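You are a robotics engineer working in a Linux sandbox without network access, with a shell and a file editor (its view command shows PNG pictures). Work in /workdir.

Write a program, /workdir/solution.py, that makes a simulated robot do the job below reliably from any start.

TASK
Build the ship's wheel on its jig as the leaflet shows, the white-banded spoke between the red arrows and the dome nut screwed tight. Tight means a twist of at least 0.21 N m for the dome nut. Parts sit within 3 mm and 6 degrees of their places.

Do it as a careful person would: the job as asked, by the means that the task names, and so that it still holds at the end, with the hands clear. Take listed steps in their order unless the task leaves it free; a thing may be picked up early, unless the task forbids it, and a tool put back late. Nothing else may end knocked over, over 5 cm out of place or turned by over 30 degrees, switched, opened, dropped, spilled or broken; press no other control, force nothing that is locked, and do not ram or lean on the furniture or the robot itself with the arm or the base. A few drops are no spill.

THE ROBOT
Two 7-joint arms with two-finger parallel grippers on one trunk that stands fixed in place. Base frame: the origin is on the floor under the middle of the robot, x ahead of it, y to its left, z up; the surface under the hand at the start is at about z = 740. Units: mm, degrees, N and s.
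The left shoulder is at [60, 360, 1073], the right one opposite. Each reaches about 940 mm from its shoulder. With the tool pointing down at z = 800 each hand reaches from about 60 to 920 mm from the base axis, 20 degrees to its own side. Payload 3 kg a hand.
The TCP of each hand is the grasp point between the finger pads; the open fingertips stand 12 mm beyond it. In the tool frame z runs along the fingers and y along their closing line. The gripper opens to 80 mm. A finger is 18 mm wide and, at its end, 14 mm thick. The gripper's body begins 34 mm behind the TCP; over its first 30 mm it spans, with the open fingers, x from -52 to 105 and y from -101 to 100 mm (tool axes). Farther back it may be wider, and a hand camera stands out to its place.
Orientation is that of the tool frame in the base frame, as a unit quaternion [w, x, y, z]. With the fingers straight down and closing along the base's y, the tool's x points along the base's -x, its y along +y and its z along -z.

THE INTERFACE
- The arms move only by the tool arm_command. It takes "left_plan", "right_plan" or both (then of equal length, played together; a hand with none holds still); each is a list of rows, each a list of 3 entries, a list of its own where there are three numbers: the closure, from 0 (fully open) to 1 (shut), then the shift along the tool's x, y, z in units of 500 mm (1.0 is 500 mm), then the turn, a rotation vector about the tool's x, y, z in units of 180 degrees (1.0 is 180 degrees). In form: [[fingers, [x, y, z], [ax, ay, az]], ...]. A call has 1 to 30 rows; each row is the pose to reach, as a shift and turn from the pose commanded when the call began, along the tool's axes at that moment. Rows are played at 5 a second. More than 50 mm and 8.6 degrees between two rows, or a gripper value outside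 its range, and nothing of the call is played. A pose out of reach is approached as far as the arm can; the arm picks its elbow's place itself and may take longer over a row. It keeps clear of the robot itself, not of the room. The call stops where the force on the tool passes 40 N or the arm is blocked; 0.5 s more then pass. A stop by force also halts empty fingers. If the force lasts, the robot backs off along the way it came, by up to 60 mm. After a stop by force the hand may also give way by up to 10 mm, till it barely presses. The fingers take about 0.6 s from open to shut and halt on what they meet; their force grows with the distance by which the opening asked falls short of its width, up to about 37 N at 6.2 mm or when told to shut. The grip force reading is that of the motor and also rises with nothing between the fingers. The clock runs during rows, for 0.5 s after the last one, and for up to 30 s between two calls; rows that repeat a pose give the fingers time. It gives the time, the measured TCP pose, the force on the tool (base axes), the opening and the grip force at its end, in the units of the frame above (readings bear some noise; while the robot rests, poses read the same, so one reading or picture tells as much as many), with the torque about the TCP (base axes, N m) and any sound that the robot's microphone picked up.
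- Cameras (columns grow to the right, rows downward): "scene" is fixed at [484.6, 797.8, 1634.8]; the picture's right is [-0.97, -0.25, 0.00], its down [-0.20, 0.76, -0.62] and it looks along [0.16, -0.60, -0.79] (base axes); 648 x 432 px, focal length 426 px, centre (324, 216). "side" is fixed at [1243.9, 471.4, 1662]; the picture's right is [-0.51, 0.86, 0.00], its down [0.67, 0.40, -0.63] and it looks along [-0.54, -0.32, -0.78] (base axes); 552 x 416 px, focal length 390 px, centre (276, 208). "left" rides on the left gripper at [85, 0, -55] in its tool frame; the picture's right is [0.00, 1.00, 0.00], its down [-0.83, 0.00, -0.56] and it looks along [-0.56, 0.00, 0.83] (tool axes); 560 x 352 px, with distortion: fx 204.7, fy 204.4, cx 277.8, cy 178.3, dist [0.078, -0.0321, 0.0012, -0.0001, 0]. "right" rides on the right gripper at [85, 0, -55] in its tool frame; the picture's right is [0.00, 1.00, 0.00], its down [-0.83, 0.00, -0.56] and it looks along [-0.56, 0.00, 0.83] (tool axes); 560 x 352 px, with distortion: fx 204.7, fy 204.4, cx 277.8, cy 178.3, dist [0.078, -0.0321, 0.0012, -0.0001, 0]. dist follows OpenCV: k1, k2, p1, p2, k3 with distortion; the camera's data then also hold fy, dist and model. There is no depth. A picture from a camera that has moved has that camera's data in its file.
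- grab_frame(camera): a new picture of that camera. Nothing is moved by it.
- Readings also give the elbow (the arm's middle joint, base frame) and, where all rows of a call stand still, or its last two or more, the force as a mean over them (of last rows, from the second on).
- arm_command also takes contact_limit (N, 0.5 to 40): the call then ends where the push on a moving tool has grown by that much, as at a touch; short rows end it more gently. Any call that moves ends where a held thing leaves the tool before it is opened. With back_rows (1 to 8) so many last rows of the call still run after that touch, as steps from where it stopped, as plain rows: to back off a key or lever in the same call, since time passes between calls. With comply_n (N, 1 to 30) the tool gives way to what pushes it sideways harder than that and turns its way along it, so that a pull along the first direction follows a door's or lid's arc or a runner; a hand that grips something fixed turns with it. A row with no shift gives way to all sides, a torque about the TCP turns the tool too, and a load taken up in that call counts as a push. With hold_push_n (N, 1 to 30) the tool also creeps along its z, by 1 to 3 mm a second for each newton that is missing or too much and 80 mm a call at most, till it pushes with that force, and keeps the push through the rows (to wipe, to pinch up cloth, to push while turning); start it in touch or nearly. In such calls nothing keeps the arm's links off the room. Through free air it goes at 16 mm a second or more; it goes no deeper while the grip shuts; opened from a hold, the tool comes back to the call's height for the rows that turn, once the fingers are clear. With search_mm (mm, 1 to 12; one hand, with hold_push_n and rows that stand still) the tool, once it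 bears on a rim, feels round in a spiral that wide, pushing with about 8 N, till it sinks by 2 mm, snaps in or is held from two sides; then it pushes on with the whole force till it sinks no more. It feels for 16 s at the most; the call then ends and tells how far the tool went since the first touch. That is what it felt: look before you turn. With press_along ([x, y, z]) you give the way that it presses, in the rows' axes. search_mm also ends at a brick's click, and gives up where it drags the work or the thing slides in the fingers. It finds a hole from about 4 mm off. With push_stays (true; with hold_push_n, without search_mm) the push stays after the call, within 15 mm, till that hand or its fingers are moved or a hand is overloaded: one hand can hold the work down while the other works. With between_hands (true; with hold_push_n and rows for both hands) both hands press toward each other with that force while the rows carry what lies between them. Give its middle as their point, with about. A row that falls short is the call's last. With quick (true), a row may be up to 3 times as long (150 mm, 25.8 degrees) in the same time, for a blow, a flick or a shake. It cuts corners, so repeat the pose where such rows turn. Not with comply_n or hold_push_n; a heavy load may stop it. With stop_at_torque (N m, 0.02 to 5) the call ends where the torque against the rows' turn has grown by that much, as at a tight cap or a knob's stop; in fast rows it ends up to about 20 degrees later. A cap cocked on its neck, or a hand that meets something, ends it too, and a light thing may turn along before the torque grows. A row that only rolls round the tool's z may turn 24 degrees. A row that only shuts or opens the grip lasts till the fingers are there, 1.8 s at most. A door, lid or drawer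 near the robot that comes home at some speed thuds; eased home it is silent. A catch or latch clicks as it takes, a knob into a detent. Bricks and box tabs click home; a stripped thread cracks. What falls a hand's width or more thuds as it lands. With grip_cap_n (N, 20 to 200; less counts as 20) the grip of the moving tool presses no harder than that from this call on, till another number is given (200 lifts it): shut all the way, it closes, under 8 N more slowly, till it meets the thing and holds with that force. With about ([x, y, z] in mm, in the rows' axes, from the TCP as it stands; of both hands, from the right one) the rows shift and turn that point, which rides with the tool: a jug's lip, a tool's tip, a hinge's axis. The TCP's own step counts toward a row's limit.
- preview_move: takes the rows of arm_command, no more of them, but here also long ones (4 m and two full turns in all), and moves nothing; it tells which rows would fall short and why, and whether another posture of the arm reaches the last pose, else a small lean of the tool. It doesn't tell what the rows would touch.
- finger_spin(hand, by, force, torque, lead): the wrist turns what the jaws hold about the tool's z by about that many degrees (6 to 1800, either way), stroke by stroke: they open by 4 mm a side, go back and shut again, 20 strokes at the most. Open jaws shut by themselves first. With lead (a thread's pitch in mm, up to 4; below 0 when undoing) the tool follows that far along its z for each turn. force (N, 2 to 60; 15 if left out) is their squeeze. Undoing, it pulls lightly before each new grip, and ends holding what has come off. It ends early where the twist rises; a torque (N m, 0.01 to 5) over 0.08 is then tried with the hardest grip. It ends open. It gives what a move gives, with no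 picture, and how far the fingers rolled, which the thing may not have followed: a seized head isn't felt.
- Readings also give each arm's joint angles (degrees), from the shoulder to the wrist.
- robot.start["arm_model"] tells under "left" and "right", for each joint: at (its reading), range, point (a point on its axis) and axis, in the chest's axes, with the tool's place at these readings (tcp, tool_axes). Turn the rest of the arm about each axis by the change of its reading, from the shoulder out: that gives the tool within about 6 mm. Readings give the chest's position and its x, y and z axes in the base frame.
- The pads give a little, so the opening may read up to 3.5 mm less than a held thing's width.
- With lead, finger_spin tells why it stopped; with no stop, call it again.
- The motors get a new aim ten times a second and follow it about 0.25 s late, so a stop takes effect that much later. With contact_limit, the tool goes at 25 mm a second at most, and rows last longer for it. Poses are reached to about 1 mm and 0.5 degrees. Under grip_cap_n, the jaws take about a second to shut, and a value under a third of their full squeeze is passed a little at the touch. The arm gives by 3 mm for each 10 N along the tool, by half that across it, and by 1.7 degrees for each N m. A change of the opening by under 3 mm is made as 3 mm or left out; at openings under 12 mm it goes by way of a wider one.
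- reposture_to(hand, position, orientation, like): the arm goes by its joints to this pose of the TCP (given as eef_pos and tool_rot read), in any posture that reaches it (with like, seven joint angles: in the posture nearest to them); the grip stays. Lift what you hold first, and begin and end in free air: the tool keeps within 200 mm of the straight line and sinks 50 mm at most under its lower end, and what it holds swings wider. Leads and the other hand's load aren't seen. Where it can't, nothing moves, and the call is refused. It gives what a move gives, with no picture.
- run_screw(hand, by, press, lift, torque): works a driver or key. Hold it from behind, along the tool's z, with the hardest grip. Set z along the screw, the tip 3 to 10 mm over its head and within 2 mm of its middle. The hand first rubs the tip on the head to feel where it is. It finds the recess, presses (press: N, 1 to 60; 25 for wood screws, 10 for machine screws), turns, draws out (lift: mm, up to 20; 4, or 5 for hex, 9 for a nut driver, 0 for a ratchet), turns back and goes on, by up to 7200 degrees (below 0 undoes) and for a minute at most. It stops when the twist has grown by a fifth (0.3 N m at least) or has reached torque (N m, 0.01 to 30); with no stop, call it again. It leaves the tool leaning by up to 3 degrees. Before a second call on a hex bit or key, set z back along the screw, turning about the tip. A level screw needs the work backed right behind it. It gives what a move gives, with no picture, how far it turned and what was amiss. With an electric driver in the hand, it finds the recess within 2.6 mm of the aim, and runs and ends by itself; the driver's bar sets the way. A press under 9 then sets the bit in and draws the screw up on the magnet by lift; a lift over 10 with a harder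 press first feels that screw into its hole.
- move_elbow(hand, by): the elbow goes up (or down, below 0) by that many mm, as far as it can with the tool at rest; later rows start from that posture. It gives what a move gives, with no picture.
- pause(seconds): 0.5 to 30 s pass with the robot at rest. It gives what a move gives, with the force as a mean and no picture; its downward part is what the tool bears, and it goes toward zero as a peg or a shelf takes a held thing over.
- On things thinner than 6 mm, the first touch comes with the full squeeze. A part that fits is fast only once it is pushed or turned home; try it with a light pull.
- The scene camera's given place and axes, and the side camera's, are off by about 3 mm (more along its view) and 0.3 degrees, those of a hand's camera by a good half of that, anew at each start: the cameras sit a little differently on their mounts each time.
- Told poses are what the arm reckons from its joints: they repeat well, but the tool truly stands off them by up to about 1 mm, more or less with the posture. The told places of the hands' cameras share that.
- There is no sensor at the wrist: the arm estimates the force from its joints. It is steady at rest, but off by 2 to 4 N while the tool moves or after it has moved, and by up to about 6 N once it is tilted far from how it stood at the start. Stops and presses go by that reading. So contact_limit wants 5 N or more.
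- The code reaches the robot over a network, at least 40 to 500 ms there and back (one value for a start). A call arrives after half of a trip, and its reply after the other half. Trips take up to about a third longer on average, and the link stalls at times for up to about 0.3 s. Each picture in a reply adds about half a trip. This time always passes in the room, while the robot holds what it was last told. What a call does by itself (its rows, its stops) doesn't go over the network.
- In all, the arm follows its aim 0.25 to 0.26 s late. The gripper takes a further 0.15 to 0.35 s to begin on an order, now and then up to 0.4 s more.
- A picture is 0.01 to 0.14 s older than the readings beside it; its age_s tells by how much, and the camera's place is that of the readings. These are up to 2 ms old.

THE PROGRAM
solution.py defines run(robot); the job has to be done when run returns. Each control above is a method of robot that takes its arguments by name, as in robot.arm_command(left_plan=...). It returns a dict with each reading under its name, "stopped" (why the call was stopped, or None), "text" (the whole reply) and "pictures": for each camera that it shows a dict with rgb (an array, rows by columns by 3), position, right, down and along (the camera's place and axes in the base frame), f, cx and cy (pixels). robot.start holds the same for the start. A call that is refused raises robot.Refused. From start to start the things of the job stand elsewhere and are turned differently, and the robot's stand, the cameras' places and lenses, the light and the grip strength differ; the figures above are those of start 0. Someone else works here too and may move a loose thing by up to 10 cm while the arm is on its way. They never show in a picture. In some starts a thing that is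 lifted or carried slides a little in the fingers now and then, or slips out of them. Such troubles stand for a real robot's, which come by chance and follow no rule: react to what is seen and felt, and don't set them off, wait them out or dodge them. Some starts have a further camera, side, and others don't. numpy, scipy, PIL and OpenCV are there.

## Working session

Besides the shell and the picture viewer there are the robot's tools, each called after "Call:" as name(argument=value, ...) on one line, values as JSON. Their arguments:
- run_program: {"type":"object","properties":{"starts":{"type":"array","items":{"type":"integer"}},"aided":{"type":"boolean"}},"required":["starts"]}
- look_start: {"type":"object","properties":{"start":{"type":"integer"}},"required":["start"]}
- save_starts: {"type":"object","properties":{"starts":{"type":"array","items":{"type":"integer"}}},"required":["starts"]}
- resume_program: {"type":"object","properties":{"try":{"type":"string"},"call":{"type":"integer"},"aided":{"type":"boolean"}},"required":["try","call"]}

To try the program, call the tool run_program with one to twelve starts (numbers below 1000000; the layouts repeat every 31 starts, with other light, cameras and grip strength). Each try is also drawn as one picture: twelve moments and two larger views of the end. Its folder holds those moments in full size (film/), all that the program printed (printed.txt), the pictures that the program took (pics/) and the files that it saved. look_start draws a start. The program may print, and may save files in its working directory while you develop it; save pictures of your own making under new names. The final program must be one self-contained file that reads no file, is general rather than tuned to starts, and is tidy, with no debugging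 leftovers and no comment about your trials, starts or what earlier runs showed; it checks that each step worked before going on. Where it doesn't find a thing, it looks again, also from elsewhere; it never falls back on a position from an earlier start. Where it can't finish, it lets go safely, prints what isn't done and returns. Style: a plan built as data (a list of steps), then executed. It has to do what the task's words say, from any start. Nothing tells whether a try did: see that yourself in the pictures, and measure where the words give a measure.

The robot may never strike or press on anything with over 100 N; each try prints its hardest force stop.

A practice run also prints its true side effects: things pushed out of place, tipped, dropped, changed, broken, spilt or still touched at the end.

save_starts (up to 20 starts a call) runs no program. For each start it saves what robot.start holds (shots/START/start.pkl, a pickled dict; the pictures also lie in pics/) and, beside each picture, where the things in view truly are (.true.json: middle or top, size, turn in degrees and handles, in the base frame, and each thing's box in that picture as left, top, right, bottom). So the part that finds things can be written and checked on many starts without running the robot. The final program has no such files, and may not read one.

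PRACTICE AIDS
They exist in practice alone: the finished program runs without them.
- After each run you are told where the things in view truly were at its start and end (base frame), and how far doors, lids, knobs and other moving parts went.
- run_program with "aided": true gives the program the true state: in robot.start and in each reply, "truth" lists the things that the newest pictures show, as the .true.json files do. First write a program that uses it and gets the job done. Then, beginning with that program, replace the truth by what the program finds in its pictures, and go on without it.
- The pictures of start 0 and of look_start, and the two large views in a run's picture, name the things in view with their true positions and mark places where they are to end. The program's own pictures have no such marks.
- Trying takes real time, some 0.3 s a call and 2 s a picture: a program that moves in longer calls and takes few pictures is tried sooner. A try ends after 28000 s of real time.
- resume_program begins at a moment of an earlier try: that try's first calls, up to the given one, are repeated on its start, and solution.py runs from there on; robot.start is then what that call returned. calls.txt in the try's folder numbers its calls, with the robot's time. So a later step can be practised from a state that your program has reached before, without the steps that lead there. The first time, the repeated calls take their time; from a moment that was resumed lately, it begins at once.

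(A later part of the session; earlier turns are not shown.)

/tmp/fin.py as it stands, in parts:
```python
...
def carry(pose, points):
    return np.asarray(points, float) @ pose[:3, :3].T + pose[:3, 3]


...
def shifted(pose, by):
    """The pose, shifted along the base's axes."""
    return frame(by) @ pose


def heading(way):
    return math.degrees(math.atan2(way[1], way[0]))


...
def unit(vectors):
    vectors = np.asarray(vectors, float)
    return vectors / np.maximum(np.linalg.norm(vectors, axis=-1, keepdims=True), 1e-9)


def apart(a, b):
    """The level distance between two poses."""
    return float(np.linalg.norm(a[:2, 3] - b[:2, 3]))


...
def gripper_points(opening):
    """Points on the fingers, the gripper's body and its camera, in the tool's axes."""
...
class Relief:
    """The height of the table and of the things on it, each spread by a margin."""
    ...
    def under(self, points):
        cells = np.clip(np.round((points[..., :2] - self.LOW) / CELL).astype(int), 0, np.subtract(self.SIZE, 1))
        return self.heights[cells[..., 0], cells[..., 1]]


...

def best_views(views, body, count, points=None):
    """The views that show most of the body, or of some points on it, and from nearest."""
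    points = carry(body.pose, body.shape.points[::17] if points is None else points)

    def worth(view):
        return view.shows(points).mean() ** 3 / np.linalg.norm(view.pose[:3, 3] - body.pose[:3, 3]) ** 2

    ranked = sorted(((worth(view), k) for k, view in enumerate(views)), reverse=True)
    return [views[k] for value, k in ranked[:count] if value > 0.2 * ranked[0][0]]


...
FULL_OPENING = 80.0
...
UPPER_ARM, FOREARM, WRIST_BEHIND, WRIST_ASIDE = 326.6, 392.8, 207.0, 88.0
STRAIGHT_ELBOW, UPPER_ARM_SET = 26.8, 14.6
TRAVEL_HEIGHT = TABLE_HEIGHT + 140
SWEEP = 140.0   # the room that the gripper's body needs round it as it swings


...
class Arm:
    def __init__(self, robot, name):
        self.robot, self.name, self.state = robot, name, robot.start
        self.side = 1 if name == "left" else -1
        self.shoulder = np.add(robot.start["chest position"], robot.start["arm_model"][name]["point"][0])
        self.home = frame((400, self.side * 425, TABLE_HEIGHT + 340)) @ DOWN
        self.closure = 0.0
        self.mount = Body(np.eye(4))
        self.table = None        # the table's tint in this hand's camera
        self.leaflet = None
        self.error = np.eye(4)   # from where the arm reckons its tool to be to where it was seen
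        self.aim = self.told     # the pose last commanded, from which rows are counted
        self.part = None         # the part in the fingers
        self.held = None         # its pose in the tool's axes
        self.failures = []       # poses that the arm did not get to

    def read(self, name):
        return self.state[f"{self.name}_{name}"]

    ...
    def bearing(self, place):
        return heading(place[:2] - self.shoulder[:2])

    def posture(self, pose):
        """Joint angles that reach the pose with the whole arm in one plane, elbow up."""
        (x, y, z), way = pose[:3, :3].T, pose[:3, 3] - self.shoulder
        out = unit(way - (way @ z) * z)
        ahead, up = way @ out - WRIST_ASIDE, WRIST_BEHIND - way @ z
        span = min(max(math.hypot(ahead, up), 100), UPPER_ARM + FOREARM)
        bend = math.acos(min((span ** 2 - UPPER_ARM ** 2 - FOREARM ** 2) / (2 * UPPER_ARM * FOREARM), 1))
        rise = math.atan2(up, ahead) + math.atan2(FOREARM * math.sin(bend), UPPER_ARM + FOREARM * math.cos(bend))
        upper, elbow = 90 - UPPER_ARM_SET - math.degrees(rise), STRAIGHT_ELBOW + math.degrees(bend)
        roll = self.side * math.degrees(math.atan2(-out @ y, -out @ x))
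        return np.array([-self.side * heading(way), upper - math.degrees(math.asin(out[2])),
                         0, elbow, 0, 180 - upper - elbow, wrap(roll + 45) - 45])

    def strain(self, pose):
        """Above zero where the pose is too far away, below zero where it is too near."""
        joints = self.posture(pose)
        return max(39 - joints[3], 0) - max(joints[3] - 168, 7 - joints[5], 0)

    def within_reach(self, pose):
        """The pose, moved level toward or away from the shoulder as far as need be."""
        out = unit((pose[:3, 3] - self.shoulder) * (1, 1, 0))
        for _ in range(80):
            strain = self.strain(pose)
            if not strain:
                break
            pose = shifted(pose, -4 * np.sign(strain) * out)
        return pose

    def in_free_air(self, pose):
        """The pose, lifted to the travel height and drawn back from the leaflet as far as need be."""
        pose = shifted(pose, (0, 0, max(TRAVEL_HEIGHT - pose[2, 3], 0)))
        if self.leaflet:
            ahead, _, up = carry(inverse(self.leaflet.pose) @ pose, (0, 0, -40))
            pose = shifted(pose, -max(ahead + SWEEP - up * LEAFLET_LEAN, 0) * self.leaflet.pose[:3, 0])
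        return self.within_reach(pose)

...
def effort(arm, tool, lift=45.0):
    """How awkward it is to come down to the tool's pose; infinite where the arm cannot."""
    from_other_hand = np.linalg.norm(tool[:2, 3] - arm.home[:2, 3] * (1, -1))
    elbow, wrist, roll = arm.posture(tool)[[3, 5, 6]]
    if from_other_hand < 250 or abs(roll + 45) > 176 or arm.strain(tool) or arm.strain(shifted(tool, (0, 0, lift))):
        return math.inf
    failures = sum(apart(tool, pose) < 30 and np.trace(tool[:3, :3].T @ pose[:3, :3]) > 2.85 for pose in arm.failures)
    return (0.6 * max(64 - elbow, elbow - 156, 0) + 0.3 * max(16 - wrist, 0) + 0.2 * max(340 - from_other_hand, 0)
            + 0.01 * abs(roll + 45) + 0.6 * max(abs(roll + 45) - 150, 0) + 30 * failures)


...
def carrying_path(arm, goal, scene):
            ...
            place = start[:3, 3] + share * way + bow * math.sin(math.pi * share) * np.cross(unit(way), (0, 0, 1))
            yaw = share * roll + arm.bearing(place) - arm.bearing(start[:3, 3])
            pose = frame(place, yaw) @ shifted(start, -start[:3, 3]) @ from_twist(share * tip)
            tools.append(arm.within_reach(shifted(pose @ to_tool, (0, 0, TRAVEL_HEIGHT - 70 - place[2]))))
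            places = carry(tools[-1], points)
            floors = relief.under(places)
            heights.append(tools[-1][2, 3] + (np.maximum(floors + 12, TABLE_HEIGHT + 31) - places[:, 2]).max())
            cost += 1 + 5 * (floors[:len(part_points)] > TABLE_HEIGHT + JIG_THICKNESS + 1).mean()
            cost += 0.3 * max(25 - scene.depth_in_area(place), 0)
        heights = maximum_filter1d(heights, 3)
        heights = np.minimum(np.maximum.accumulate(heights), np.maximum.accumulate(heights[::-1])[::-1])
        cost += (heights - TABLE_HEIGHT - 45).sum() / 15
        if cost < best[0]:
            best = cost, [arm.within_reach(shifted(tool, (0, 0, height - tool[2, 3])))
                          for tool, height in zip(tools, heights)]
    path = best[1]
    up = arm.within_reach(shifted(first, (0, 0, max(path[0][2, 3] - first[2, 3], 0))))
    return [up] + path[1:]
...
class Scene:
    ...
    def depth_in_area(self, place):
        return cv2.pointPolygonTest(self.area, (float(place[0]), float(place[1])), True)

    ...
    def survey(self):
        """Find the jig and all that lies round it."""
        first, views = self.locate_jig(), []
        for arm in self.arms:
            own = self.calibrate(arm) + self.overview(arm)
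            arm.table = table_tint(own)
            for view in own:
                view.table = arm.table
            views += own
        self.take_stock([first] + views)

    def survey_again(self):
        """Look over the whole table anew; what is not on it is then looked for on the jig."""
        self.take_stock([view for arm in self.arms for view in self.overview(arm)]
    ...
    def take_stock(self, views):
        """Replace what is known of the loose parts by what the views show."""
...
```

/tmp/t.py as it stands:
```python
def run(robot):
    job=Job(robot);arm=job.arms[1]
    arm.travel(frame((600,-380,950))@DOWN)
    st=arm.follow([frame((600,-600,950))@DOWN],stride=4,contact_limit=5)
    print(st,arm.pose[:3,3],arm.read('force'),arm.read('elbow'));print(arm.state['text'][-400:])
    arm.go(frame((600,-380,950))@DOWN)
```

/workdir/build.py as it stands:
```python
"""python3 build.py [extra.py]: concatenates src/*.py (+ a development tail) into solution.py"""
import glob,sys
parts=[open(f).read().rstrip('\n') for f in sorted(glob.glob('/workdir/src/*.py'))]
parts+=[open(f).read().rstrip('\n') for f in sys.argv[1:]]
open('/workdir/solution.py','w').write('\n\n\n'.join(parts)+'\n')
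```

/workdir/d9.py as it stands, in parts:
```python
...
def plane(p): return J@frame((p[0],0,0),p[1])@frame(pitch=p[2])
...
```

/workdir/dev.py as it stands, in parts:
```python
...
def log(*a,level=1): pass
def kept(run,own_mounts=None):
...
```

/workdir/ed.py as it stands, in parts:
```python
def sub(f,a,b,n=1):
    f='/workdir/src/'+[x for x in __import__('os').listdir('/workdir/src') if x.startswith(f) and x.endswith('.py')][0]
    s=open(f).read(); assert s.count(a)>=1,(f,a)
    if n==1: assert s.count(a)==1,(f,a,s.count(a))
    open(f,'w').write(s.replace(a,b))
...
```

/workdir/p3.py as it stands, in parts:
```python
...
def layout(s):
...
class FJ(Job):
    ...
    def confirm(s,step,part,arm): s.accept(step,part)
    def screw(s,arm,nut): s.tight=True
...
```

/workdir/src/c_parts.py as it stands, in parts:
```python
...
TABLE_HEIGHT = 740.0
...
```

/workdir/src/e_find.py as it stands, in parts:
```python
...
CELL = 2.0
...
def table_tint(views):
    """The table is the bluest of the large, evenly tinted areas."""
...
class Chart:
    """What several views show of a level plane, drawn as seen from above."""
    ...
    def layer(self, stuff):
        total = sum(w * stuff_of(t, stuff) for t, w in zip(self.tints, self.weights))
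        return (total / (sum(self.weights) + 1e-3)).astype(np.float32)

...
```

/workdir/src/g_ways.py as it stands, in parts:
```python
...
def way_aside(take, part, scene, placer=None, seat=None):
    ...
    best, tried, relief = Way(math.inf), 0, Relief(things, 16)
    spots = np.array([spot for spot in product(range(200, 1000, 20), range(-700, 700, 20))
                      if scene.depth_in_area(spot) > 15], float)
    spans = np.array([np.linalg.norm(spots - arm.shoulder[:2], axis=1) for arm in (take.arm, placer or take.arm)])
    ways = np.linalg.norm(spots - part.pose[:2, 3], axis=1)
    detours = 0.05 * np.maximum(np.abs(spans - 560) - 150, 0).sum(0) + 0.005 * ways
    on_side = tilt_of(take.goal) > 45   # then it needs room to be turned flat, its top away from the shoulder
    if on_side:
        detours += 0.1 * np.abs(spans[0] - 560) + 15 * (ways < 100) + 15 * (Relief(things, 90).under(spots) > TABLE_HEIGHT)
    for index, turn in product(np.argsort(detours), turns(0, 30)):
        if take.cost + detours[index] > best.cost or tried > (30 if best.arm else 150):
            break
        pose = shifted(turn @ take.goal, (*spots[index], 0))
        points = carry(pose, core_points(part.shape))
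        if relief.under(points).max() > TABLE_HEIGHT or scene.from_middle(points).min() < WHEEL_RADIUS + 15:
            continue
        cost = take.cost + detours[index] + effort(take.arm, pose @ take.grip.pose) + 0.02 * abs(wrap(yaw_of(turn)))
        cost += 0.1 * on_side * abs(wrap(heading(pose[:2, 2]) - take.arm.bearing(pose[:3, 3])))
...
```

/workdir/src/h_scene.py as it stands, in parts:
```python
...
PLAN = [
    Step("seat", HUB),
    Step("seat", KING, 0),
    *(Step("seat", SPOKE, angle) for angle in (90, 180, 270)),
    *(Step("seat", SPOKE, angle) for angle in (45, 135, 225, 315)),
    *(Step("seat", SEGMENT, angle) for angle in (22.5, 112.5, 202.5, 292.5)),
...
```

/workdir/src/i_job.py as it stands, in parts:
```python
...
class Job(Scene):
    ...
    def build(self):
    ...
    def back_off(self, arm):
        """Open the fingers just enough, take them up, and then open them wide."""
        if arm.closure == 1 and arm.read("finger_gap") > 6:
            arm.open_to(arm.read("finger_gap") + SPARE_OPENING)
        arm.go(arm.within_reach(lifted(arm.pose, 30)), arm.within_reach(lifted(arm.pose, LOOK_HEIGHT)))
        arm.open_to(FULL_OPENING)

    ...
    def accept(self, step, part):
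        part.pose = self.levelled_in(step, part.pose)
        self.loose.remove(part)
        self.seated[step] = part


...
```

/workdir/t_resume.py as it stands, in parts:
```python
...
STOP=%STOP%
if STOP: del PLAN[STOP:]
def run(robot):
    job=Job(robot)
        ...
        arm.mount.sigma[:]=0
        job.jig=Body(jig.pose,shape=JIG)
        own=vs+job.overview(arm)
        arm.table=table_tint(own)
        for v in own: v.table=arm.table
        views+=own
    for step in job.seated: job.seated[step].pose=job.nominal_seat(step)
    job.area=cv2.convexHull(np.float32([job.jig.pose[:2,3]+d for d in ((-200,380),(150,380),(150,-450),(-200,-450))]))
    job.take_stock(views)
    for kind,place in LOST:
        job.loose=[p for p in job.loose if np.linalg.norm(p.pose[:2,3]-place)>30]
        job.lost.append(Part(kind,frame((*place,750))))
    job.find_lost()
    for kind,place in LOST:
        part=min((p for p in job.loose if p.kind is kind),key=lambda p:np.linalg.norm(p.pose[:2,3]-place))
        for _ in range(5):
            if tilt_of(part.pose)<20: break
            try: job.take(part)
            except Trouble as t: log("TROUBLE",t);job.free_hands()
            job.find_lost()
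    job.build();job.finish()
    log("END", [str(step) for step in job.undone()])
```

Call:
run_program(starts=[18,30])

```text
start 18: the program ran to its end; ended at 9 s after 3 calls; force stops 0; side effects: none; picture: runs/034_start18/film.png
truly, at the start (base frame, mm): wheel hub middle [839.0, -89.0, 758.0], turned -162.0 degrees; wheel spoke middle [732.0, 474.0, 751.0], turned 90.0 degrees; rim segment middle [492.0, -123.0, 750.0], turned 3.0 degrees; wheel spoke middle [591.0, 449.0, 751.0], turned -91.0 degrees; rim segment middle [502.0, -311.0, 750.0], turned 15.0 degrees; king spoke middle [638.0, 468.0, 751.0], turned 92.0 degrees; rim segment middle [550.0, -120.0, 750.0], turned -5.0 degrees; wheel spoke middle [879.0, 374.0, 751.0], turned 85.0 degrees; rim segment middle [573.0, -294.0, 750.0], turned 4.0 degrees; wheel spoke middle [495.0, 426.0, 751.0], turned -89.0 degrees; rim segment middle [878.0, -287.0, 750.0], turned 172.0 degrees; wheel spoke middle [691.0, 432.0, 751.0], turned -91.0 degrees; rim segment middle [629.0, -226.0, 750.0], turned -12.0 degrees; wheel spoke middle [803.0, 351.0, 751.0], turned -84.0 degrees; rim segment middle [696.0, -101.0, 750.0], turned 54.0 degrees; wheel spoke middle [541.0, 428.0, 751.0], turned 94.0 degrees
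truly, at the end (base frame, mm): wheel hub middle [839.0, -89.0, 758.0], turned -162.0 degrees; wheel spoke middle [732.0, 474.0, 751.0], turned 90.0 degrees; rim segment middle [492.0, -123.0, 750.0], turned 3.0 degrees; wheel spoke middle [591.0, 449.0, 751.0], turned -91.0 degrees; rim segment middle [502.0, -311.0, 750.0], turned 15.0 degrees; king spoke middle [638.0, 468.0, 751.0], turned 92.0 degrees; rim segment middle [550.0, -120.0, 750.0], turned -5.0 degrees; wheel spoke middle [879.0, 374.0, 751.0], turned 85.0 degrees; rim segment middle [573.0, -294.0, 750.0], turned 4.0 degrees; wheel spoke middle [495.0, 426.0, 751.0], turned -89.0 degrees; rim segment middle [878.0, -287.0, 750.0], turned 172.0 degrees; wheel spoke middle [691.0, 432.0, 751.0], turned -91.0 degrees; rim segment middle [629.0, -226.0, 750.0], turned -12.0 degrees; wheel spoke middle [803.0, 351.0, 751.0], turned -84.0 degrees; rim segment middle [696.0, -101.0, 750.0], turned 54.0 degrees; wheel spoke middle [541.0, 428.0, 751.0], turned 94.0 degrees
stopped in row 24 (right hand): the force on the tool changed by as much as was asked; the commanded pose now lies on the row's line, as far along as the tool got [ 599.8 -467.7  950.1] [-0.6, 2.4, -1.9] [191.0, -383.0, 1370.9]
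9.4, -3.5, 125.8, 0.8, 44.7, -11.9]
right_elbow: [191.0, -383.0, 1370.9]
right joints allow a turn about the tool's z of: [130.0, -200.0]
chest position: [-0.1, 0.1, 1073.0]
chest axes: [[1.0, 0.0, 0.0], [0.0, 1.0, 0.0], [0.0, 0.0, 1.0]]
stopped in row 24 (right hand): the force on the tool changed by as much as was asked; the commanded pose now lies on the row's line, as far along as the tool got

start 30: the program ran to its end; ended at 8 s after 3 calls; force stops 0; side effects: none; picture: runs/034_start30/film.png
truly, at the start (base frame, mm): wheel hub middle [708.0, -92.0, 758.0], turned 114.0 degrees; wheel spoke middle [625.0, 430.0, 751.0], turned 88.0 degrees; rim segment middle [400.0, -157.0, 750.0], turned 12.0 degrees; wheel spoke middle [493.0, 436.0, 751.0], turned -90.0 degrees; rim segment middle [406.0, -300.0, 750.0], turned -4.0 degrees; king spoke middle [537.0, 463.0, 751.0], turned 94.0 degrees; rim segment middle [471.0, -122.0, 750.0], turned 2.0 degrees; wheel spoke middle [759.0, 438.0, 751.0], turned 85.0 degrees; rim segment middle [512.0, -265.0, 750.0], turned -6.0 degrees; wheel spoke middle [389.0, 433.0, 751.0], turned -88.0 degrees; rim segment middle [533.0, -133.0, 750.0], turned 10.0 degrees; wheel spoke middle [584.0, 436.0, 751.0], turned -90.0 degrees; rim segment middle [611.0, -381.0, 750.0], turned -68.0 degrees; wheel spoke middle [689.0, 378.0, 751.0], turned -102.0 degrees; rim segment middle [606.0, -156.0, 750.0], turned 158.0 degrees; wheel spoke middle [452.0, 416.0, 751.0], turned 88.0 degrees
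truly, at the end (base frame, mm): wheel hub middle [708.0, -92.0, 758.0], turned 114.0 degrees; wheel spoke middle [625.0, 430.0, 751.0], turned 88.0 degrees; rim segment middle [400.0, -157.0, 750.0], turned 12.0 degrees; wheel spoke middle [493.0, 436.0, 751.0], turned -90.0 degrees; rim segment middle [406.0, -300.0, 750.0], turned -4.0 degrees; king spoke middle [537.0, 463.0, 751.0], turned 94.0 degrees; rim segment middle [471.0, -122.0, 750.0], turned 2.0 degrees; wheel spoke middle [759.0, 438.0, 751.0], turned 85.0 degrees; rim segment middle [512.0, -265.0, 750.0], turned -6.0 degrees; wheel spoke middle [389.0, 433.0, 751.0], turned -88.0 degrees; rim segment middle [533.0, -133.0, 750.0], turned 10.0 degrees; wheel spoke middle [584.0, 436.0, 751.0], turned -90.0 degrees; rim segment middle [611.0, -381.0, 750.0], turned -68.0 degrees; wheel spoke middle [689.0, 378.0, 751.0], turned -102.0 degrees; rim segment middle [606.0, -156.0, 750.0], turned 158.0 degrees; wheel spoke middle [452.0, 416.0, 751.0], turned 88.0 degrees
stopped in row 24 (right hand): the force on the tool changed by as much as was asked; the commanded pose now lies on the row's line, as far along as the tool got [ 599.8 -467.8  950. ] [-0.6, 1.9, -0.5] [191.2, -382.2, 1371.1]
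.5, -4.2, 125.7, 0.8, 44.9, -11.8]
right_elbow: [191.2, -382.2, 1371.1]
right joints allow a turn about the tool's z of: [130.0, -200.0]
chest position: [-0.2, -0.2, 1072.9]
chest axes: [[1.0, 0.0, 0.0], [0.0, 1.0, 0.0], [0.0, 0.0, 1.0]]
stopped in row 24 (right hand): the force on the tool changed by as much as was asked; the commanded pose now lies on the row's line, as far along as the tool got
```

```bash
cd /workdir; cat ed.py; cat > w2.py <<'E'
from dev import *
def table_ends(views, middle):
    chart = Chart(views, middle + (-150, -800), middle + (150, 800), TABLE_HEIGHT)
    bare = np.flatnonzero((chart.seen & (chart.layer("print") < 0.5)).mean(0) > 0.5)
    return chart.low[1] + CELL*bare[[0,-1]],chart
import re
ims=[]
for run in sorted(glob.glob('runs/02[2678]*')):
    K=kept(run[5:]);l=[l for l in open(run+'/log.txt') if l.startswith('calibrated')][-1]
    jig=np.array([float(x) for x in re.findall(r'-?\d+\.?\d*',l)][:2])
    views=[K[i] for i in range(1,16)]
    for v in views: v.table=K[20].table if v.k['name']==K[20].k['name'] else v.table
    for n in ('left','right'):
        own=[v for v in views if v.k['name']==n];t=table_tint(own)
        for v in own: v.table=t
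    t0=time.time();e,c=table_ends(views,jig)
    print(run,int(run.split('start')[1])%31,jig,e,e-jig[1],round(time.time()-t0,2))
    ims.append(np.where(c.seen,255*(1-c.layer('print')),128)[::3,::2])
Image.fromarray(np.concatenate(ims).astype('uint8')).save('v/a.png')
E
python3 w2.py
```

```text
def sub(f,a,b,n=1):
    f='/workdir/src/'+[x for x in __import__('os').listdir('/workdir/src') if x.startswith(f) and x.endswith('.py')][0]
    s=open(f).read(); assert s.count(a)>=1,(f,a)
    if n==1: assert s.count(a)==1,(f,a,s.count(a))
    open(f,'w').write(s.replace(a,b))
def span(f,a,b,new):
    f='/workdir/src/'+[x for x in __import__('os').listdir('/workdir/src') if x.startswith(f) and x.endswith('.py')][0]
    s=open(f).read(); assert s.count(a)==1,(f,a,s.count(a))
    i=s.index(a);j=s.index(b,i+1) if b else len(s)
    open(f,'w').write(s[:i]+new+s[j:])
runs/022_start15 15 [736.47  18.64] [-631.36  758.64] [-650.  740.] 0.28
runs/022_start22 22 [735.79  69.93] [-580.07  809.93] [-650.  740.] 0.2
runs/022_start25 25 [534.38  69.94] [-580.06  811.94] [-650.  742.] 0.19
runs/026_start66 4 [683.55  69.85] [-578.15  809.85] [-648.  740.] 0.2
runs/026_start70 8 [584.67  69.53] [-580.47  811.53] [-650.  742.] 0.2
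runs/026_start72 10 [584.54 120.19] [-529.81  864.19] [-650.  744.] 0.19
runs/026_start76 14 [684.21  70.18] [-577.82  810.18] [-648.  740.] 0.19
runs/026_start86 24 [685.56  71.19] [-578.81  811.19] [-650.  740.] 0.19
runs/026_start89 27 [684.62 119.62] [-530.38  857.62] [-650.  738.] 0.18
runs/027_start100 7 [585.24 119.02] [-530.98  865.02] [-650.  746.] 0.19
runs/027_start102 9 [584.2  120.03] [-529.97  860.03] [-650.  740.] 0.17
runs/027_start104 11 [684.68 120.38] [-529.62  860.38] [-650.  740.] 0.18
runs/027_start121 28 [485.03 119.2 ] [-530.8  865.2] [-650.  746.] 0.2
runs/027_start122 29 [535.86  69.92] [-580.08  809.92] [-650.  740.] 0.18
runs/027_start93 0 [685.71 119.77] [-530.23  865.77] [-650.  746.] 0.18
runs/027_start94 1 [534.51  69.24] [-578.76  815.24] [-648.  746.] 0.2
runs/027_start96 3 [583.88 119.06] [-530.94  863.06] [-650.  744.] 0.2
runs/027_start98 5 [485.19 119.86] [-530.14  863.86] [-650.  744.] 0.2
runs/027_start99 6 [584.78 120.5 ] [-529.5  866.5] [-650.  746.] 0.19
runs/028_start12 12 [635.84 118.83] [-531.17  864.83] [-650.  746.] 0.19
runs/028_start16 16 [685.4  120.01] [-529.99  858.01] [-650.  738.] 0.2
runs/028_start17 17 [634.74 119.5 ] [-530.5  867.5] [-650.  748.] 0.19
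runs/028_start18 18 [684.86 119.78] [-530.22  867.78] [-650.  748.] 0.18
runs/028_start20 20 [635.5   69.59] [-580.41  809.59] [-650.  740.] 0.19
runs/028_start21 21 [635.43  69.86] [-580.14  809.86] [-650.  740.] 0.19
```

```bash
cd /workdir; python3 - <<'E'
from ed import *
sub('e','''def best_views(views, body''','''def table_ends(views, middle):
    """The least and the greatest y at which the bare table is seen, beside a place on it."""
    chart = Chart(views, middle - (150, 800), middle + (150, 800), TABLE_HEIGHT)
    bare = np.flatnonzero((chart.seen & (chart.layer("print") < 0.5)).mean(0) > 0.5)
    return chart.low[1] + CELL * bare[[0, -1]] if len(bare) else np.zeros(2)


def best_views(views, body''')
sub('f','''STRAIGHT_ELBOW, UPPER_ARM_SET = 26.8, 14.6
''','''STRAIGHT_ELBOW, UPPER_ARM_SET = 26.8, 14.6
ELBOW_RADIUS, WRIST_RADIUS = 125.0, 70.0
GRIPPER = gripper_points(FULL_OPENING)
''')
sub('f','''        self.closure = 0.0
        self.mount''','''        self.room = 545.0        # how far out to its own side the arm may go
        self.closure = 0.0
        self.mount''')
span('f','    def posture(self, pose):','        upper, elbow = 90','''    def in_plane(self, pose):
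        """The arm in one plane with the tool's z, elbow up: the way out from the shoulder, square to
        that z, then the upper arm's rise from it and the elbow's bend, in radians."""
        z, way = pose[:3, 2], pose[:3, 3] - self.shoulder
        out = unit(way - (way @ z) * z)
        ahead, up = way @ out - WRIST_ASIDE, WRIST_BEHIND - way @ z
        span = min(max(math.hypot(ahead, up), 100), UPPER_ARM + FOREARM)
        bend = math.acos(min((span ** 2 - UPPER_ARM ** 2 - FOREARM ** 2) / (2 * UPPER_ARM * FOREARM), 1))
        rise = math.atan2(up, ahead) + math.atan2(FOREARM * math.sin(bend), UPPER_ARM + FOREARM * math.cos(bend))
        return out, rise, bend

    def posture(self, pose):
        """Joint angles that reach the pose with the arm in one plane."""
        (x, y, _), (out, rise, bend) = pose[:3, :3].T, self.in_plane(pose)
''')
sub('f','''np.array([-self.side * heading(way), upper''','''np.array([-self.side * self.bearing(pose[:3, 3]), upper''')
sub('f','''    def within_reach(self, pose):''','''    def overhang(self, pose):
        """By how much the elbow, the wrist or the gripper would stand out of the arm's room."""
        z, (out, rise, _) = pose[:3, 2], self.in_plane(pose)
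        elbow = self.shoulder + UPPER_ARM * (math.cos(rise) * out - math.sin(rise) * z)
        wrist = pose[:3, 3] - WRIST_BEHIND * z - WRIST_ASIDE * out
        return max(self.side * elbow[1] + ELBOW_RADIUS, self.side * wrist[1] + WRIST_RADIUS,
                   (self.side * carry(pose, GRIPPER)[:, 1]).max()) - self.room

    def within_reach(self, pose):''')
sub('f','''        """The pose, lifted to the travel height and drawn back from the leaflet as far as need be."""
        pose = shifted(pose, (0, 0, max(TRAVEL_HEIGHT - pose[2, 3], 0)))
''','''        """The pose, lifted to the travel height and drawn back from the leaflet and the table's end."""
        inward = max(self.side * pose[1, 3] + SWEEP - 20 - self.room, self.overhang(pose), 0)
        pose = shifted(pose, (0, -self.side * inward, max(TRAVEL_HEIGHT - pose[2, 3], 0)))
''')
sub('g','''    elbow, wrist, roll = arm.posture(tool)[[3, 5, 6]]
    if from_other_hand < 250 or abs(roll + 45) > 176 or arm.strain(tool) or arm.strain(shifted(tool, (0, 0, lift))):
        return math.inf
''','''    elbow, wrist, roll = arm.posture(tool)[[3, 5, 6]]
    if from_other_hand < 250 or abs(roll + 45) > 176 or arm.strain(tool) or arm.strain(shifted(tool, (0, 0, lift))):
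        return math.inf
    overhang = arm.overhang(tool)
    if overhang > 10:
        return math.inf
''')
sub('g','''            + 0.01 * abs(roll + 45) + 0.6 * max(abs(roll + 45) - 150, 0) + 30 * failures)''','''            + 0.01 * abs(roll + 45) + 0.6 * max(abs(roll + 45) - 150, 0) + 0.5 * max(overhang + 15, 0) + 30 * failures)''')
sub('g','''            cost += 0.3 * max(25 - scene.depth_in_area(place), 0)
''','''            cost += 0.3 * max(25 - scene.depth_in_area(place), 0) + 2 * max(arm.overhang(tools[-1]), 0)
''')
sub('g','''        detours += 0.1 * np.abs(spans[0] - 560) + 15 * (ways < 100) + 15 * (Relief(things, 90).under(spots) > TABLE_HEIGHT)
''','''        cramped = Relief(things, 90).under(spots) > TABLE_HEIGHT
        detours += 0.1 * np.abs(spans[0] - 560) + 15 * (ways < 100) + 15 * cramped
''')
sub('h','''            views += own
        self.take_stock([first] + views)''','''            views += own
        for arm in self.arms:   # a wall may stand just past the table's end
            arm.room = max(arm.room, *(arm.side * table_ends(views, self.jig.pose[:2, 3]) + 15))
            log("room", arm.name, arm.room)
        self.take_stock([first] + views)''')
E
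python3 final.py /tmp/fin.py; cat p4.py; ls p*.py t_*.py; head -30 p3.py
```

```text
unused def run
1931 lines
exec(open('p3.py').read().split("if __name__")[0])
import itertools
def rest(kind,p,xy):
    p=shifted(p,-p[:3,3]);c=np.concatenate(corners_of(kind.shape,p))
    return shifted(p,(*xy,740-c[:,2].min()))
R,j=setup(20)
J=j.jig.pose[:2,3];print(J)
allp=list(j.loose)
rng=np.random.default_rng(int(sys.argv[1]))
for kind,lie,step in ((NUT,frame(pitch=146)@frame(yaw=30),PLAN[-3]),(NUT,frame(pitch=146),PLAN[-3]),(NUT,frame(pitch=90)@frame(yaw=30),PLAN[-3]),(SEGMENT,frame(pitch=90),PLAN[10]),(SEGMENT,frame(pitch=-90),PLAN[10]),(SPOKE,frame(roll=90),PLAN[6])):
  for rep in range(3 if kind is not SPOKE else 12):
    j.loose=[p for p in allp if p.kind is not SPOKE and p.kind is not KING and p.kind is not NUT] if kind is SEGMENT else [] if kind is NUT else [p for p in allp if p.kind is SEGMENT]
    for _ in range(200):
        xy=J+rng.uniform((-200,-350),(100,350))
        part=Part(kind,rest(kind,frame(yaw=rng.uniform(0,360))@lie,xy))
        if Relief(j.things(),5).under(carry(part.pose,core_points(kind.shape))).max()<741: break
    j.loose.append(part);out=[]
    for it in range(4):
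        t=time.time();way=j.way_for(part,j.seat(step),j.arms)
        if not way.arm: out.append('none');break
        out.append((way.arm.name[0],round(way.cost),'final' if way.final else (way.goal[:2,3].round().tolist(),round(tilt_of(way.goal)),round(carry(way.goal,np.concatenate(corners_of(kind.shape,np.eye(4))))[:,2].min()-740)),'%.0fs'%(time.time()-t)))
        if way.final: break
        g=way.goal
        if tilt_of(g)<55: g=levelled(g)
        elif tilt_of(g)<100: g=levelled(g,1-90/tilt_of(g))
        part.pose=rest(kind,g,g[:2,3])
    print(kind.name,round(tilt_of(lie)),xy.round(),out,flush=True)
p1.py
p2.py
p3.py
p4.py
p5.py
t_drop.py
t_drop2.py
t_grip.py
t_hand.py
t_nut.py
t_plan.py
t_resume.py
t_small.py
t_survey.py
exec(open('dev.py').read())
L={**pickle.load(open('lay0.pkl','rb')),**pickle.load(open('lay1.pkl','rb'))}
def layout(s):
    J,F=L[s];J=frame([round((J[0,3]-35)/50)*50+35,round((J[1,3]-20)/50)*50+20,752])
    P=[]
    for t in truth(s):
        if any(np.linalg.norm(np.array(t['centre'][:2])-q.c)<5 for q in P): continue
        k=KING if 'king' in t['name'] else SPOKE if 'spoke' in t['name'] else SEGMENT if 'segment' in t['name'] else HUB
        p=frame([*t['centre'][:2],740+k.rest],t['yaw'])
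        if k in SPOKES:p=p@frame((15.0,0,0))
        P.append(Part(k,p));P[-1].c=np.array(t['centre'][:2])
    for name,p,sc in F:
        k={'segment':SEGMENT,'cap':CAP,'nut':NUT}.get(name)
        if k and all(np.linalg.norm(p[:2,3]-q.c)>45 for q in P) and sum(q.kind is k for q in P)<(8 if k is SEGMENT else 1) and p[0,3]<J[0,3]+330 and p[1,3]<J[1,3]+150:
            P.append(Part(k,p));P[-1].c=p[:2,3]
    V=[mk(f) for f in glob.glob(f'/workdir/shots/{s}/pics/000_s*.png')]
    V=[v for v in V if (v.pose[:3,3]-J[:3,3]-(230,0,0))@(-.866,0,.5)>150]
    return J,P,(find_leaflet(V,Body(J,shape=JIG)) if V else None)
class Fake:
    class Refused(Exception): pass
    def __init__(s,k):
        s.start=pickle.load(open(f'shots/{k}/start.pkl','rb'));s.st=dict(s.start);s.worst=(99,'');s.rows=0;s.j7=[0,0]
    def put(s,arm,pose,check=True):
        n=arm.name;s.st=dict(s.st)
        s.st[n+'_eef_pos']=pose[:3,3].tolist();s.st[n+'_tool_rot']=np.roll(Rotation.from_matrix(pose[:3,:3]).as_quat(),1).tolist()
        j=arm.posture(pose)
        if check:
            j[6]=s.st[n+'_joint angles'][6]+wrap(j[6]-s.st[n+'_joint angles'][6]);s.j7=[min(s.j7[0],j[6]),max(s.j7[1],j[6])]
            if j[3]<37 or j[3]>170: print('   REACH',s.job.cur,j.round())
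        s.st[n+'_joint angles']=j.tolist();s.st['stopped']=None
```

```bash
cd /workdir; python3 - <<'E'
from ed import *
sub('f','''        self.room = 545.0        # how far out to its own side the arm may go
''','''        self.room = abs(self.home[1, 3]) + GRIPPER_RADIUS   # how far out to its own side the arm may go
''')
sub('f','ELBOW_RADIUS, WRIST_RADIUS = 125.0, 70.0','ELBOW_RADIUS, WRIST_RADIUS, GRIPPER_RADIUS = 125.0, 70.0, 120.0')
sub('f','pose[1, 3] + SWEEP - 20 - self.room','pose[1, 3] + GRIPPER_RADIUS - self.room')
E
sed -n 30,200p p3.py; nproc
```

```text
        s.st[n+'_joint angles']=j.tolist();s.st['stopped']=None
        J=s.job
        if J.jig and check:
            pts=carry(pose,gripper_points(s.st[n+'_finger_gap']))
            th=[t for t in J.things() if t is not J.target]
            c=clearance(pts,th)
            if arm.part and s.carrying: c=min(c,clearance(carry(pose@arm.held,arm.part.shape.points[::3]),th))
            if c<s.worst[0]: s.worst=(round(c,1),str(J.cur),s.carrying)
    def arm_command(s,left_plan=None,right_plan=None,**o):
        arm=s.job.arms[left_plan is None];plan=left_plan or right_plan;base=arm.told;prev=np.zeros(6)
        for c,t,r in plan:
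            tw=np.r_[np.multiply(t,500),np.multiply(r,180)];d=to_twist(inverse(from_twist(prev))@from_twist(tw));prev=tw
            assert np.linalg.norm(d[:3])<50 and np.linalg.norm(d[3:])<8.6
            s.st[arm.name+'_finger_gap']=max(80*(1-c),s.job.width if c==1 else 0)
            s.put(arm,base@from_twist(tw));s.rows+=1
        return s.st
    def reposture_to(s,hand,position,orientation,like):
        p=frame(position);p[:3,:3]=Rotation.from_quat(np.roll(orientation,-1)).as_matrix();s.put(s.job.arms[hand=='right'],p,False);return s.st
Arm.look=lambda s:None
class FJ(Job):
    cur=None;target=None;width=0
    def attempt(s,step): s.cur=step;super().attempt(step)
    def inspect(s,part,way): s.use(way.arm);way.arm.travel(way.arm.within_reach(lifted(part.pose@way.grip.pose,LOOK_HEIGHT)))
    def pick(s,part,way):
        s.target=part;s.width=way.grip.width
        if not way.final or way.cost>45: s.notes.append(f"{str(s.cur)[9:-8]}/{part.kind.name[:3]}:{'' if way.final else 'RELAY'}{way.cost:.0f}")
        super().pick(part,way)
    def bring(s,arm,goal):
        t=time.time();path=carrying_path(arm,goal,s);s.tp=max(s.tp,time.time()-t)
        arm.go(path[0]);s.robot.carrying=True;arm.go(*path[1:]);s.robot.carrying=False
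    def measure_held(s,arm,near): arm.part.pose=arm.pose@arm.held
    def confirm(s,step,part,arm): s.accept(step,part)
    def screw(s,arm,nut): s.tight=True
    def recheck(s,v): pass
    def survey_again(s): raise SystemExit
    def find_lost(s):
        for p in s.lost:
            s.views_round(p.pose[:2,3]);p.pose=frame((*p.pose[:2,3],740+p.kind.rest),yaw_of(levelled(p.pose)));s.loose.append(p)
        s.lost=[]
def setup(k):
    R=Fake(k);j=FJ(R);R.job=j;R.carrying=False;j.notes=[];j.tp=0
    J,j.loose,j.leaflet=layout(k);j.jig=Body(J,shape=JIG)
    for a in j.arms:a.leaflet=j.leaflet
    j.area=cv2.convexHull(np.float32([t.pose[:2,3] for t in j.things()]))
    return R,j
if __name__=='__main__':
  for k in (range(int(sys.argv[1]),31,2) if len(sys.argv)==2 else map(int,sys.argv[2:])):
    R,j=setup(k);t=time.time()
    try: j.build();j.finish()
    except SystemExit: pass
    print(k,j.jig.pose[:2,3],'leaflet' if j.leaflet else 'NOLEAF','undone',len(j.undone()),'worst',R.worst,'J7',np.round(R.j7),'rows',R.rows,'%.0fs path %.1f'%(time.time()-t,j.tp),j.notes,flush=True)
2
```

```bash
cd /workdir; python3 - <<'E'
s=open('p3.py').read()
s=s.replace("    def confirm(s,step,part,arm): s.accept(step,part)\n    def screw(s,arm,nut): s.tight=True\n","    def confirm(s,step,part,arm): s.back_off(arm)\n")
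s=s.replace("Arm.look=lambda s:None","Arm.look=lambda s:None\nArm.spin=lambda s,*a:True\nScene.align=lambda s,v,o=():v")
s=s.replace("    for a in j.arms:a.leaflet=j.leaflet\n","    for a in j.arms:a.leaflet=j.leaflet\n    j.arms[0].room=J[1,3]+755;j.arms[1].room=max(545,665-J[1,3]);R.over=(-999,'')\n")
s=s.replace("        J=s.job\n","        J=s.job\n        if n=='right' and apart(pose,arm.home)>1: s.over=max(s.over,(round(arm.overhang(pose)),str(J.cur)))\n")
s=s.replace("'worst',R.worst,","'worst',R.worst,'over',R.over,")
open('p3.py','w').write(s)
E
(python3 p3.py 0 > o0.txt 2>&1 &  python3 p3.py 1 > o1.txt 2>&1; wait); cat o0.txt o1.txt | cut -c1-330
```

```text
0 [685. 120.] leaflet undone 0 worst (2.5, 'seat the segment at 202.5 degrees', False) over (5, 'seat the hub') J7 [-164.  101.] rows 1440 7s path 0.0 []
2 [635.  70.] leaflet undone 0 worst (2.5, 'seat the spoke at 270 degrees', False) over (-76, 'seat the segment at 247.5 degrees') J7 [-157.  107.] rows 1435 6s path 0.1 []
4 [685.  70.] leaflet undone 0 worst (2.5, 'seat the segment at 292.5 degrees', False) over (-74, 'seat the cap') J7 [-206.  105.] rows 1564 11s path 0.1 ['spoke at 270/seg:RELAY1', 'spoke at 315/spo:RELAY34']
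6 [585. 120.] leaflet undone 0 worst (2.5, 'seat the segment at 337.5 degrees', False) over (-44, 'seat the segment at 337.5 degrees') J7 [-196.  103.] rows 1529 15s path 0.0 ['segment at 67.5/seg:RELAY14']
8 [585.  70.] leaflet undone 0 worst (2.5, 'seat the segment at 292.5 degrees', False) over (-87, 'seat the segment at 157.5 degrees') J7 [-144.   97.] rows 1491 12s path 0.0 [' /dom:RELAY16']
10 [585. 120.] leaflet undone 0 worst (2.5, 'seat the spoke at 225 degrees', False) over (-48, 'seat the segment at 202.5 degrees') J7 [-149.  103.] rows 1550 15s path 0.0 ['spoke at 315/spo:RELAY37', 'segment at 157.5/seg:RELAY35']
12 [635. 120.] leaflet undone 0 worst (2.5, 'seat the segment at 337.5 degrees', False) over (-17, 'seat the segment at 337.5 degrees') J7 [-169.  102.] rows 1457 6s path 0.0 []
14 [685.  70.] leaflet undone 0 worst (2.5, 'seat the segment at 292.5 degrees', False) over (-55, 'seat the segment at 337.5 degrees') J7 [-201.  122.] rows 1433 6s path 0.0 ['segment at 22.5/seg:47']
16 [685. 120.] leaflet undone 0 worst (2.5, 'seat the segment at 202.5 degrees', False) over (-48, 'seat the segment at 202.5 degrees') J7 [-155.  101.] rows 1476 7s path 0.0 ['spoke at 225/dom:RELAY4']
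18 [685. 120.] leaflet undone 0 worst (2.5, 'seat the white-banded spoke at 0 degrees', False) over (-71, 'seat the segment at 157.5 degrees') J7 [-180.  101.] rows 1568 16s path 0.1 ['spoke at 135/spo:RELAY32', 'segment at 337.5/seg:RELAY52']
20 [635.  70.] leaflet undone 0 worst (2.3, 'seat the segment at 337.5 degrees', False) over (-29, 'seat the segment at 247.5 degrees') J7 [-202.  107.] rows 1533 11s path 0.1 ['segment at 337.5/seg:RELAY49']
22 [735.  70.] leaflet undone 0 worst (1.7, 'seat the segment at 337.5 degrees', False) over (-74, 'seat the cap') J7 [-205.  132.] rows 1700 17s path 0.2 ['spoke at 225/dom:RELAY7', 'spoke at 315/spo:RELAY62', 'segment at 22.5/seg:RELAY45', 'segment at 337.5/seg:RELAY63', 'segment at 337.5/seg:58']
24 [685.  70.] leaflet undone 0 worst (2.5, 'seat the segment at 337.5 degrees', False) over (-71, 'seat the segment at 157.5 degrees') J7 [-159.  105.] rows 1483 7s path 0.0 ['spoke at 270/seg:RELAY1']
26 [685. 120.] leaflet undone 0 worst (2.5, 'seat the segment at 202.5 degrees', False) over (-43, 'seat the segment at 112.5 degrees') J7 [-175.  108.] rows 1556 11s path 0.2 ['spoke at 135/spo:RELAY25', 'spoke at 225/dom:RELAY4']
28 [485. 120.] leaflet undone 3 worst (2.5, 'seat the segment at 292.5 degrees', False) over (-25, 'seat the segment at 247.5 degrees') J7 [-189.  106.] rows 1398 6s path 0.0 []
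30 [585. 120.] leaflet undone 0 worst (0.6, 'seat the spoke at 225 degrees', False) over (7, 'seat the hub') J7 [-149.  103.] rows 1450 7s path 0.1 []
1 [535.  70.] leaflet undone 0 worst (2.5, 'seat the segment at 337.5 degrees', False) over (-31, 'seat the segment at 247.5 degrees') J7 [-141.   79.] rows 1466 6s path 0.0 []
3 [585. 120.] leaflet undone 0 worst (2.5, 'seat the segment at 157.5 degrees', False) over (-78, 'seat the cap') J7 [-149.  103.] rows 1448 7s path 0.0 []
5 [485. 120.] leaflet undone 0 worst (2.5, 'seat the segment at 247.5 degrees', False) over (-74, 'seat the cap') J7 [-115.  106.] rows 1433 6s path 0.0 []
7 [585. 120.] leaflet undone 0 worst (2.5, 'seat the segment at 337.5 degrees', False) over (-4, 'seat the hub') J7 [-176.  106.] rows 1628 12s path 0.1 ['spoke at 270/seg:RELAY2', 'spoke at 225/dom:RELAY4', 'segment at 337.5/seg:RELAY30']
9 [585. 120.] leaflet undone 0 worst (2.5, 'seat the segment at 157.5 degrees', False) over (8, 'seat the hub') J7 [-150.  103.] rows 1462 6s path 0.0 []
11 [685. 120.] leaflet undone 0 worst (2.5, 'seat the spoke at 180 degrees', False) over (-70, 'seat the segment at 202.5 degrees') J7 [-172.  101.] rows 1535 15s path 0.0 ['spoke at 135/spo:RELAY49', 'segment at 22.5/seg:RELAY13']
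13 [485. 120.] leaflet undone 6 worst (2.5, 'seat the spoke at 180 degrees', False) over (-74, 'seat the segment at 202.5 degrees') J7 [-102.  106.] rows 1253 6s path 0.0 ['spoke at 270/seg:RELAY2']
15 [735.  20.] leaflet undone 0 worst (1.8, 'seat the white-banded spoke at 0 degrees', False) over (-90, 'seat the segment at 202.5 degrees') J7 [-203.  131.] rows 1520 10s path 0.3 ['spoke at 315/spo:RELAY75', 'segment at 337.5/seg:51']
17 [635. 120.] leaflet undone 0 worst (2.5, 'seat the segment at 247.5 degrees', False) over (-67, 'seat the segment at 202.5 degrees') J7 [-177.  102.] rows 1479 7s path 0.0 ['spoke at 90/spo:RELAY1']
19 [485.  20.] leaflet undone 0 worst (0.3, 'seat the spoke at 225 degrees', False) over (-31, 'seat the segment at 202.5 degrees') J7 [-150.   94.] rows 1457 6s path 0.0 []
21 [635.  70.] leaflet undone 0 worst (2.5, 'seat the segment at 157.5 degrees', False) over (-65, 'seat the segment at 157.5 degrees') J7 [-178.  107.] rows 1501 7s path 0.0 ['spoke at 180/seg:RELAY6']
23 [635. 120.] leaflet undone 0 worst (2.5, 'seat the spoke at 135 degrees', False) over (-50, 'seat the segment at 202.5 degrees') J7 [-152.  102.] rows 1427 6s path 0.0 []
25 [535.  70.] leaflet undone 0 worst (2.5, 'seat the spoke at 225 degrees', False) over (-73, 'seat the segment at 292.5 degrees') J7 [-197.  104.] rows 1455 5s path 0.0 []
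27 [685. 120.] leaflet undone 0 worst (2.5, 'seat the segment at 157.5 degrees', False) over (-92, 'seat the segment at 247.5 degrees') J7 [-192.  101.] rows 1531 14s path 0.0 ['spoke at 180/seg:RELAY3', ' /dom:RELAY10']
29 [535.  70.] leaflet undone 0 worst (2.5, 'seat the segment at 337.5 degrees', False) over (-70, 'seat the segment at 157.5 degrees') J7 [-148.  101.] rows 1436 6s path 0.0 []
```

```bash
cd /workdir; python3 - <<'E'
exec(open('p3.py').read().split("if __name__")[0])
for k in (13,28): print(k,Counter(p.kind.name for p in layout(k)[1]))
s=open('t_resume.py').read()
s=s.replace("if STOP: del PLAN[STOP:]\n","").replace("    job.build();","    if STOP: del PLAN[STOP:]\n    job.build();")
s=s.replace("    job.take_stock(views)\n","    for arm in job.arms: arm.room = max(arm.room, *(arm.side * table_ends(views, job.jig.pose[:2, 3]) + 15))\n    job.take_stock(views)\n")
open('t_resume.py','w').write(s)
E
sed -e 's/%JIG%/(685,120)/' -e 's/%N%/10/' -e 's/%LOST%/[(SEGMENT,(561,-121))]/' -e 's/%STOP%/11/' t_resume.py > /tmp/t.py; python3 build.py devtail.py /tmp/t.py
```

```text
13 Counter({'spoke': 7, 'segment': 7, 'hub': 1, 'white-banded spoke': 1, 'cap': 1, 'dome nut': 1})
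28 Counter({'segment': 8, 'spoke': 7, 'hub': 1, 'white-banded spoke': 1, 'cap': 1})
```

Call:
resume_program(try="028_start18", call=536)

```text
start 18: the program ran to its end; ended at 1255 s after 83 calls; force stops 0; side effects: none; picture: runs/035_start18/film.png
truly, at the start (base frame, mm): wheel hub middle [839.0, -89.0, 758.0], turned -162.0 degrees; wheel spoke middle [732.0, 474.0, 751.0], turned 90.0 degrees; rim segment middle [492.0, -123.0, 750.0], turned 3.0 degrees; wheel spoke middle [591.0, 449.0, 751.0], turned -91.0 degrees; rim segment middle [502.0, -311.0, 750.0], turned 15.0 degrees; king spoke middle [638.0, 468.0, 751.0], turned 92.0 degrees; rim segment middle [550.0, -120.0, 750.0], turned -5.0 degrees; wheel spoke middle [879.0, 374.0, 751.0], turned 85.0 degrees; rim segment middle [573.0, -294.0, 750.0], turned 4.0 degrees; wheel spoke middle [495.0, 426.0, 751.0], turned -89.0 degrees; rim segment middle [878.0, -287.0, 750.0], turned 172.0 degrees; wheel spoke middle [691.0, 432.0, 751.0], turned -91.0 degrees; rim segment middle [629.0, -226.0, 750.0], turned -12.0 degrees; wheel spoke middle [803.0, 351.0, 751.0], turned -84.0 degrees; rim segment middle [696.0, -101.0, 750.0], turned 54.0 degrees; wheel spoke middle [541.0, 428.0, 751.0], turned 94.0 degrees
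truly, at the end (base frame, mm): wheel hub middle [685.0, 119.0, 770.0], turned 179.0 degrees; wheel spoke middle [758.0, 193.0, 763.0], turned 45.0 degrees; rim segment middle [492.0, -123.0, 750.0], turned 3.0 degrees; wheel spoke middle [612.0, 47.0, 763.0], turned -135.0 degrees; rim segment middle [502.0, -311.0, 750.0], turned 15.0 degrees; king spoke middle [788.0, 120.0, 763.0], turned 0.0 degrees; rim segment middle [793.0, 165.0, 762.0], turned 23.0 degrees; wheel spoke middle [612.0, 193.0, 763.0], turned 135.0 degrees; rim segment middle [573.0, -294.0, 750.0], turned 4.0 degrees; wheel spoke middle [582.0, 120.0, 763.0], turned 180.0 degrees; rim segment middle [878.0, -287.0, 750.0], turned 172.0 degrees; wheel spoke middle [758.0, 46.0, 763.0], turned -45.0 degrees; rim segment middle [629.0, -226.0, 750.0], turned -12.0 degrees; wheel spoke middle [685.0, 17.0, 763.0], turned -90.0 degrees; rim segment middle [641.0, 228.0, 762.0], turned 112.0 degrees; wheel spoke middle [686.0, 223.0, 763.0], turned 90.0 degrees
```

```bash
cd /workdir; ./R 035; ./L 035 stock 200 | grep -v -E "sight|lie |rough|recheck" | head -50
```

```text
== 035_start18 missing {'segment': 1} ?seg(561,-120,756 t91 0.90) relayl96 ?seg(619,384,750 t0 0.90) |g112.5 B slid END []
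stock [('seg', 876, -286), ('cap', 781, -253), ('seg', 575, -293), ('seg', 631, -226), ('seg', 504, -310), ('seg', 691, -286), ('seg', 494, -123), ('dom', 516, 22)] missing {'segment': 1}
 search segment [ 561. -121.] [ 561.38 -120.74  756.51  -97.02  -47.54  -94.81] 0.9
 way left 96 ('relay', array([620., 400.]), 60, array([  9.,  -0.,   0.,  69., -69., -69.]), 19.4) [ 561.38 -120.74] lean 1 [89. 40.  6.] [124.  22.   6.]
 inspect [ 0.8  -1.4  -0.45  0.   -0.    0.62] 0.95
 way left 96 ('relay', array([620., 400.]), 60, array([  9.,  -0.,   0.,  69., -69., -69.]), 19.4) [ 560.01 -120.23] lean 1 [89. 41.  6.] [123.  23.   6.]
 down None [ 0.08  0.54  0.11  0.2  -0.06 -0.16] [-2.2, 2.0, 1.7] 26.4
 gap 19.5 23.9
 path 23 [798, 811, 813, 813, 812, 812, 799, 799]
  lower STOP [ 1.89  0.5   1.03 -0.03  0.02  0.14] [0.2, 1.4, 0.0]
 search segment [620.52 399.88] [619.57 384.55 750.    -0.    -0.   -97.93] 0.9
STEP seat the segment at 112.5 degrees
 way left 4 final [619.57 384.55] lean 0 [123.  23. -10.] [ 116.   27. -145.]
 inspect [-0.48 -0.06 -0.67  0.    0.    0.23] 0.93
 way left 4 final [619.58 385.03] lean 0 [123.  22. -10.] [ 116.   27. -145.]
 down None [-0.17 -0.31 -0.17  0.12  0.11 -0.12] [-2.8, 2.3, 1.7] 33.3
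 gap 26.1 24.0
 path 26 [786, 786, 786, 786, 786, 786, 791, 800, 800]
  held [ 0.3  -0.2   0.51 -0.13  0.28  0.26] 0.91 [] 
   refresh spoke [-0.87 -0.63 -0.13] 0.85
  lower STOP [-0.37  0.11 17.25 -0.17  0.02  0.25] [-1.7, 0.8, -0.2]
  BLOCKED
  held [ 0.11  0.01  0.11 -3.67  0.57  0.08] 0.89 [] slid
   refresh spoke [ 0.02 -0.02  0.13] 0.84
  lower  [-0.42  0.2   0.32  0.24 -0.11 -0.13] [-4.1, 2.6, 1.0]
 confirm [-0.48  0.62 -1.27  0.54 -1.51 -0.46] 0.88
   refresh segment [-0.3  -0.92 -0.11] 0.86
   refresh spoke [0.04 0.1  0.04] 0.89
   refresh spoke [-0.39 -0.04 -0.19] 0.9
 nominal [-0.79 -0.3  -0.58]
END []
```

```bash
cd /workdir; python3 build.py devtail.py; sed -i "s/elif l.startswith(('MOVED','END','lag'))/elif l.startswith(('MOVED','END','lag','NOTE'))/" R
```

```text
(no output)
```

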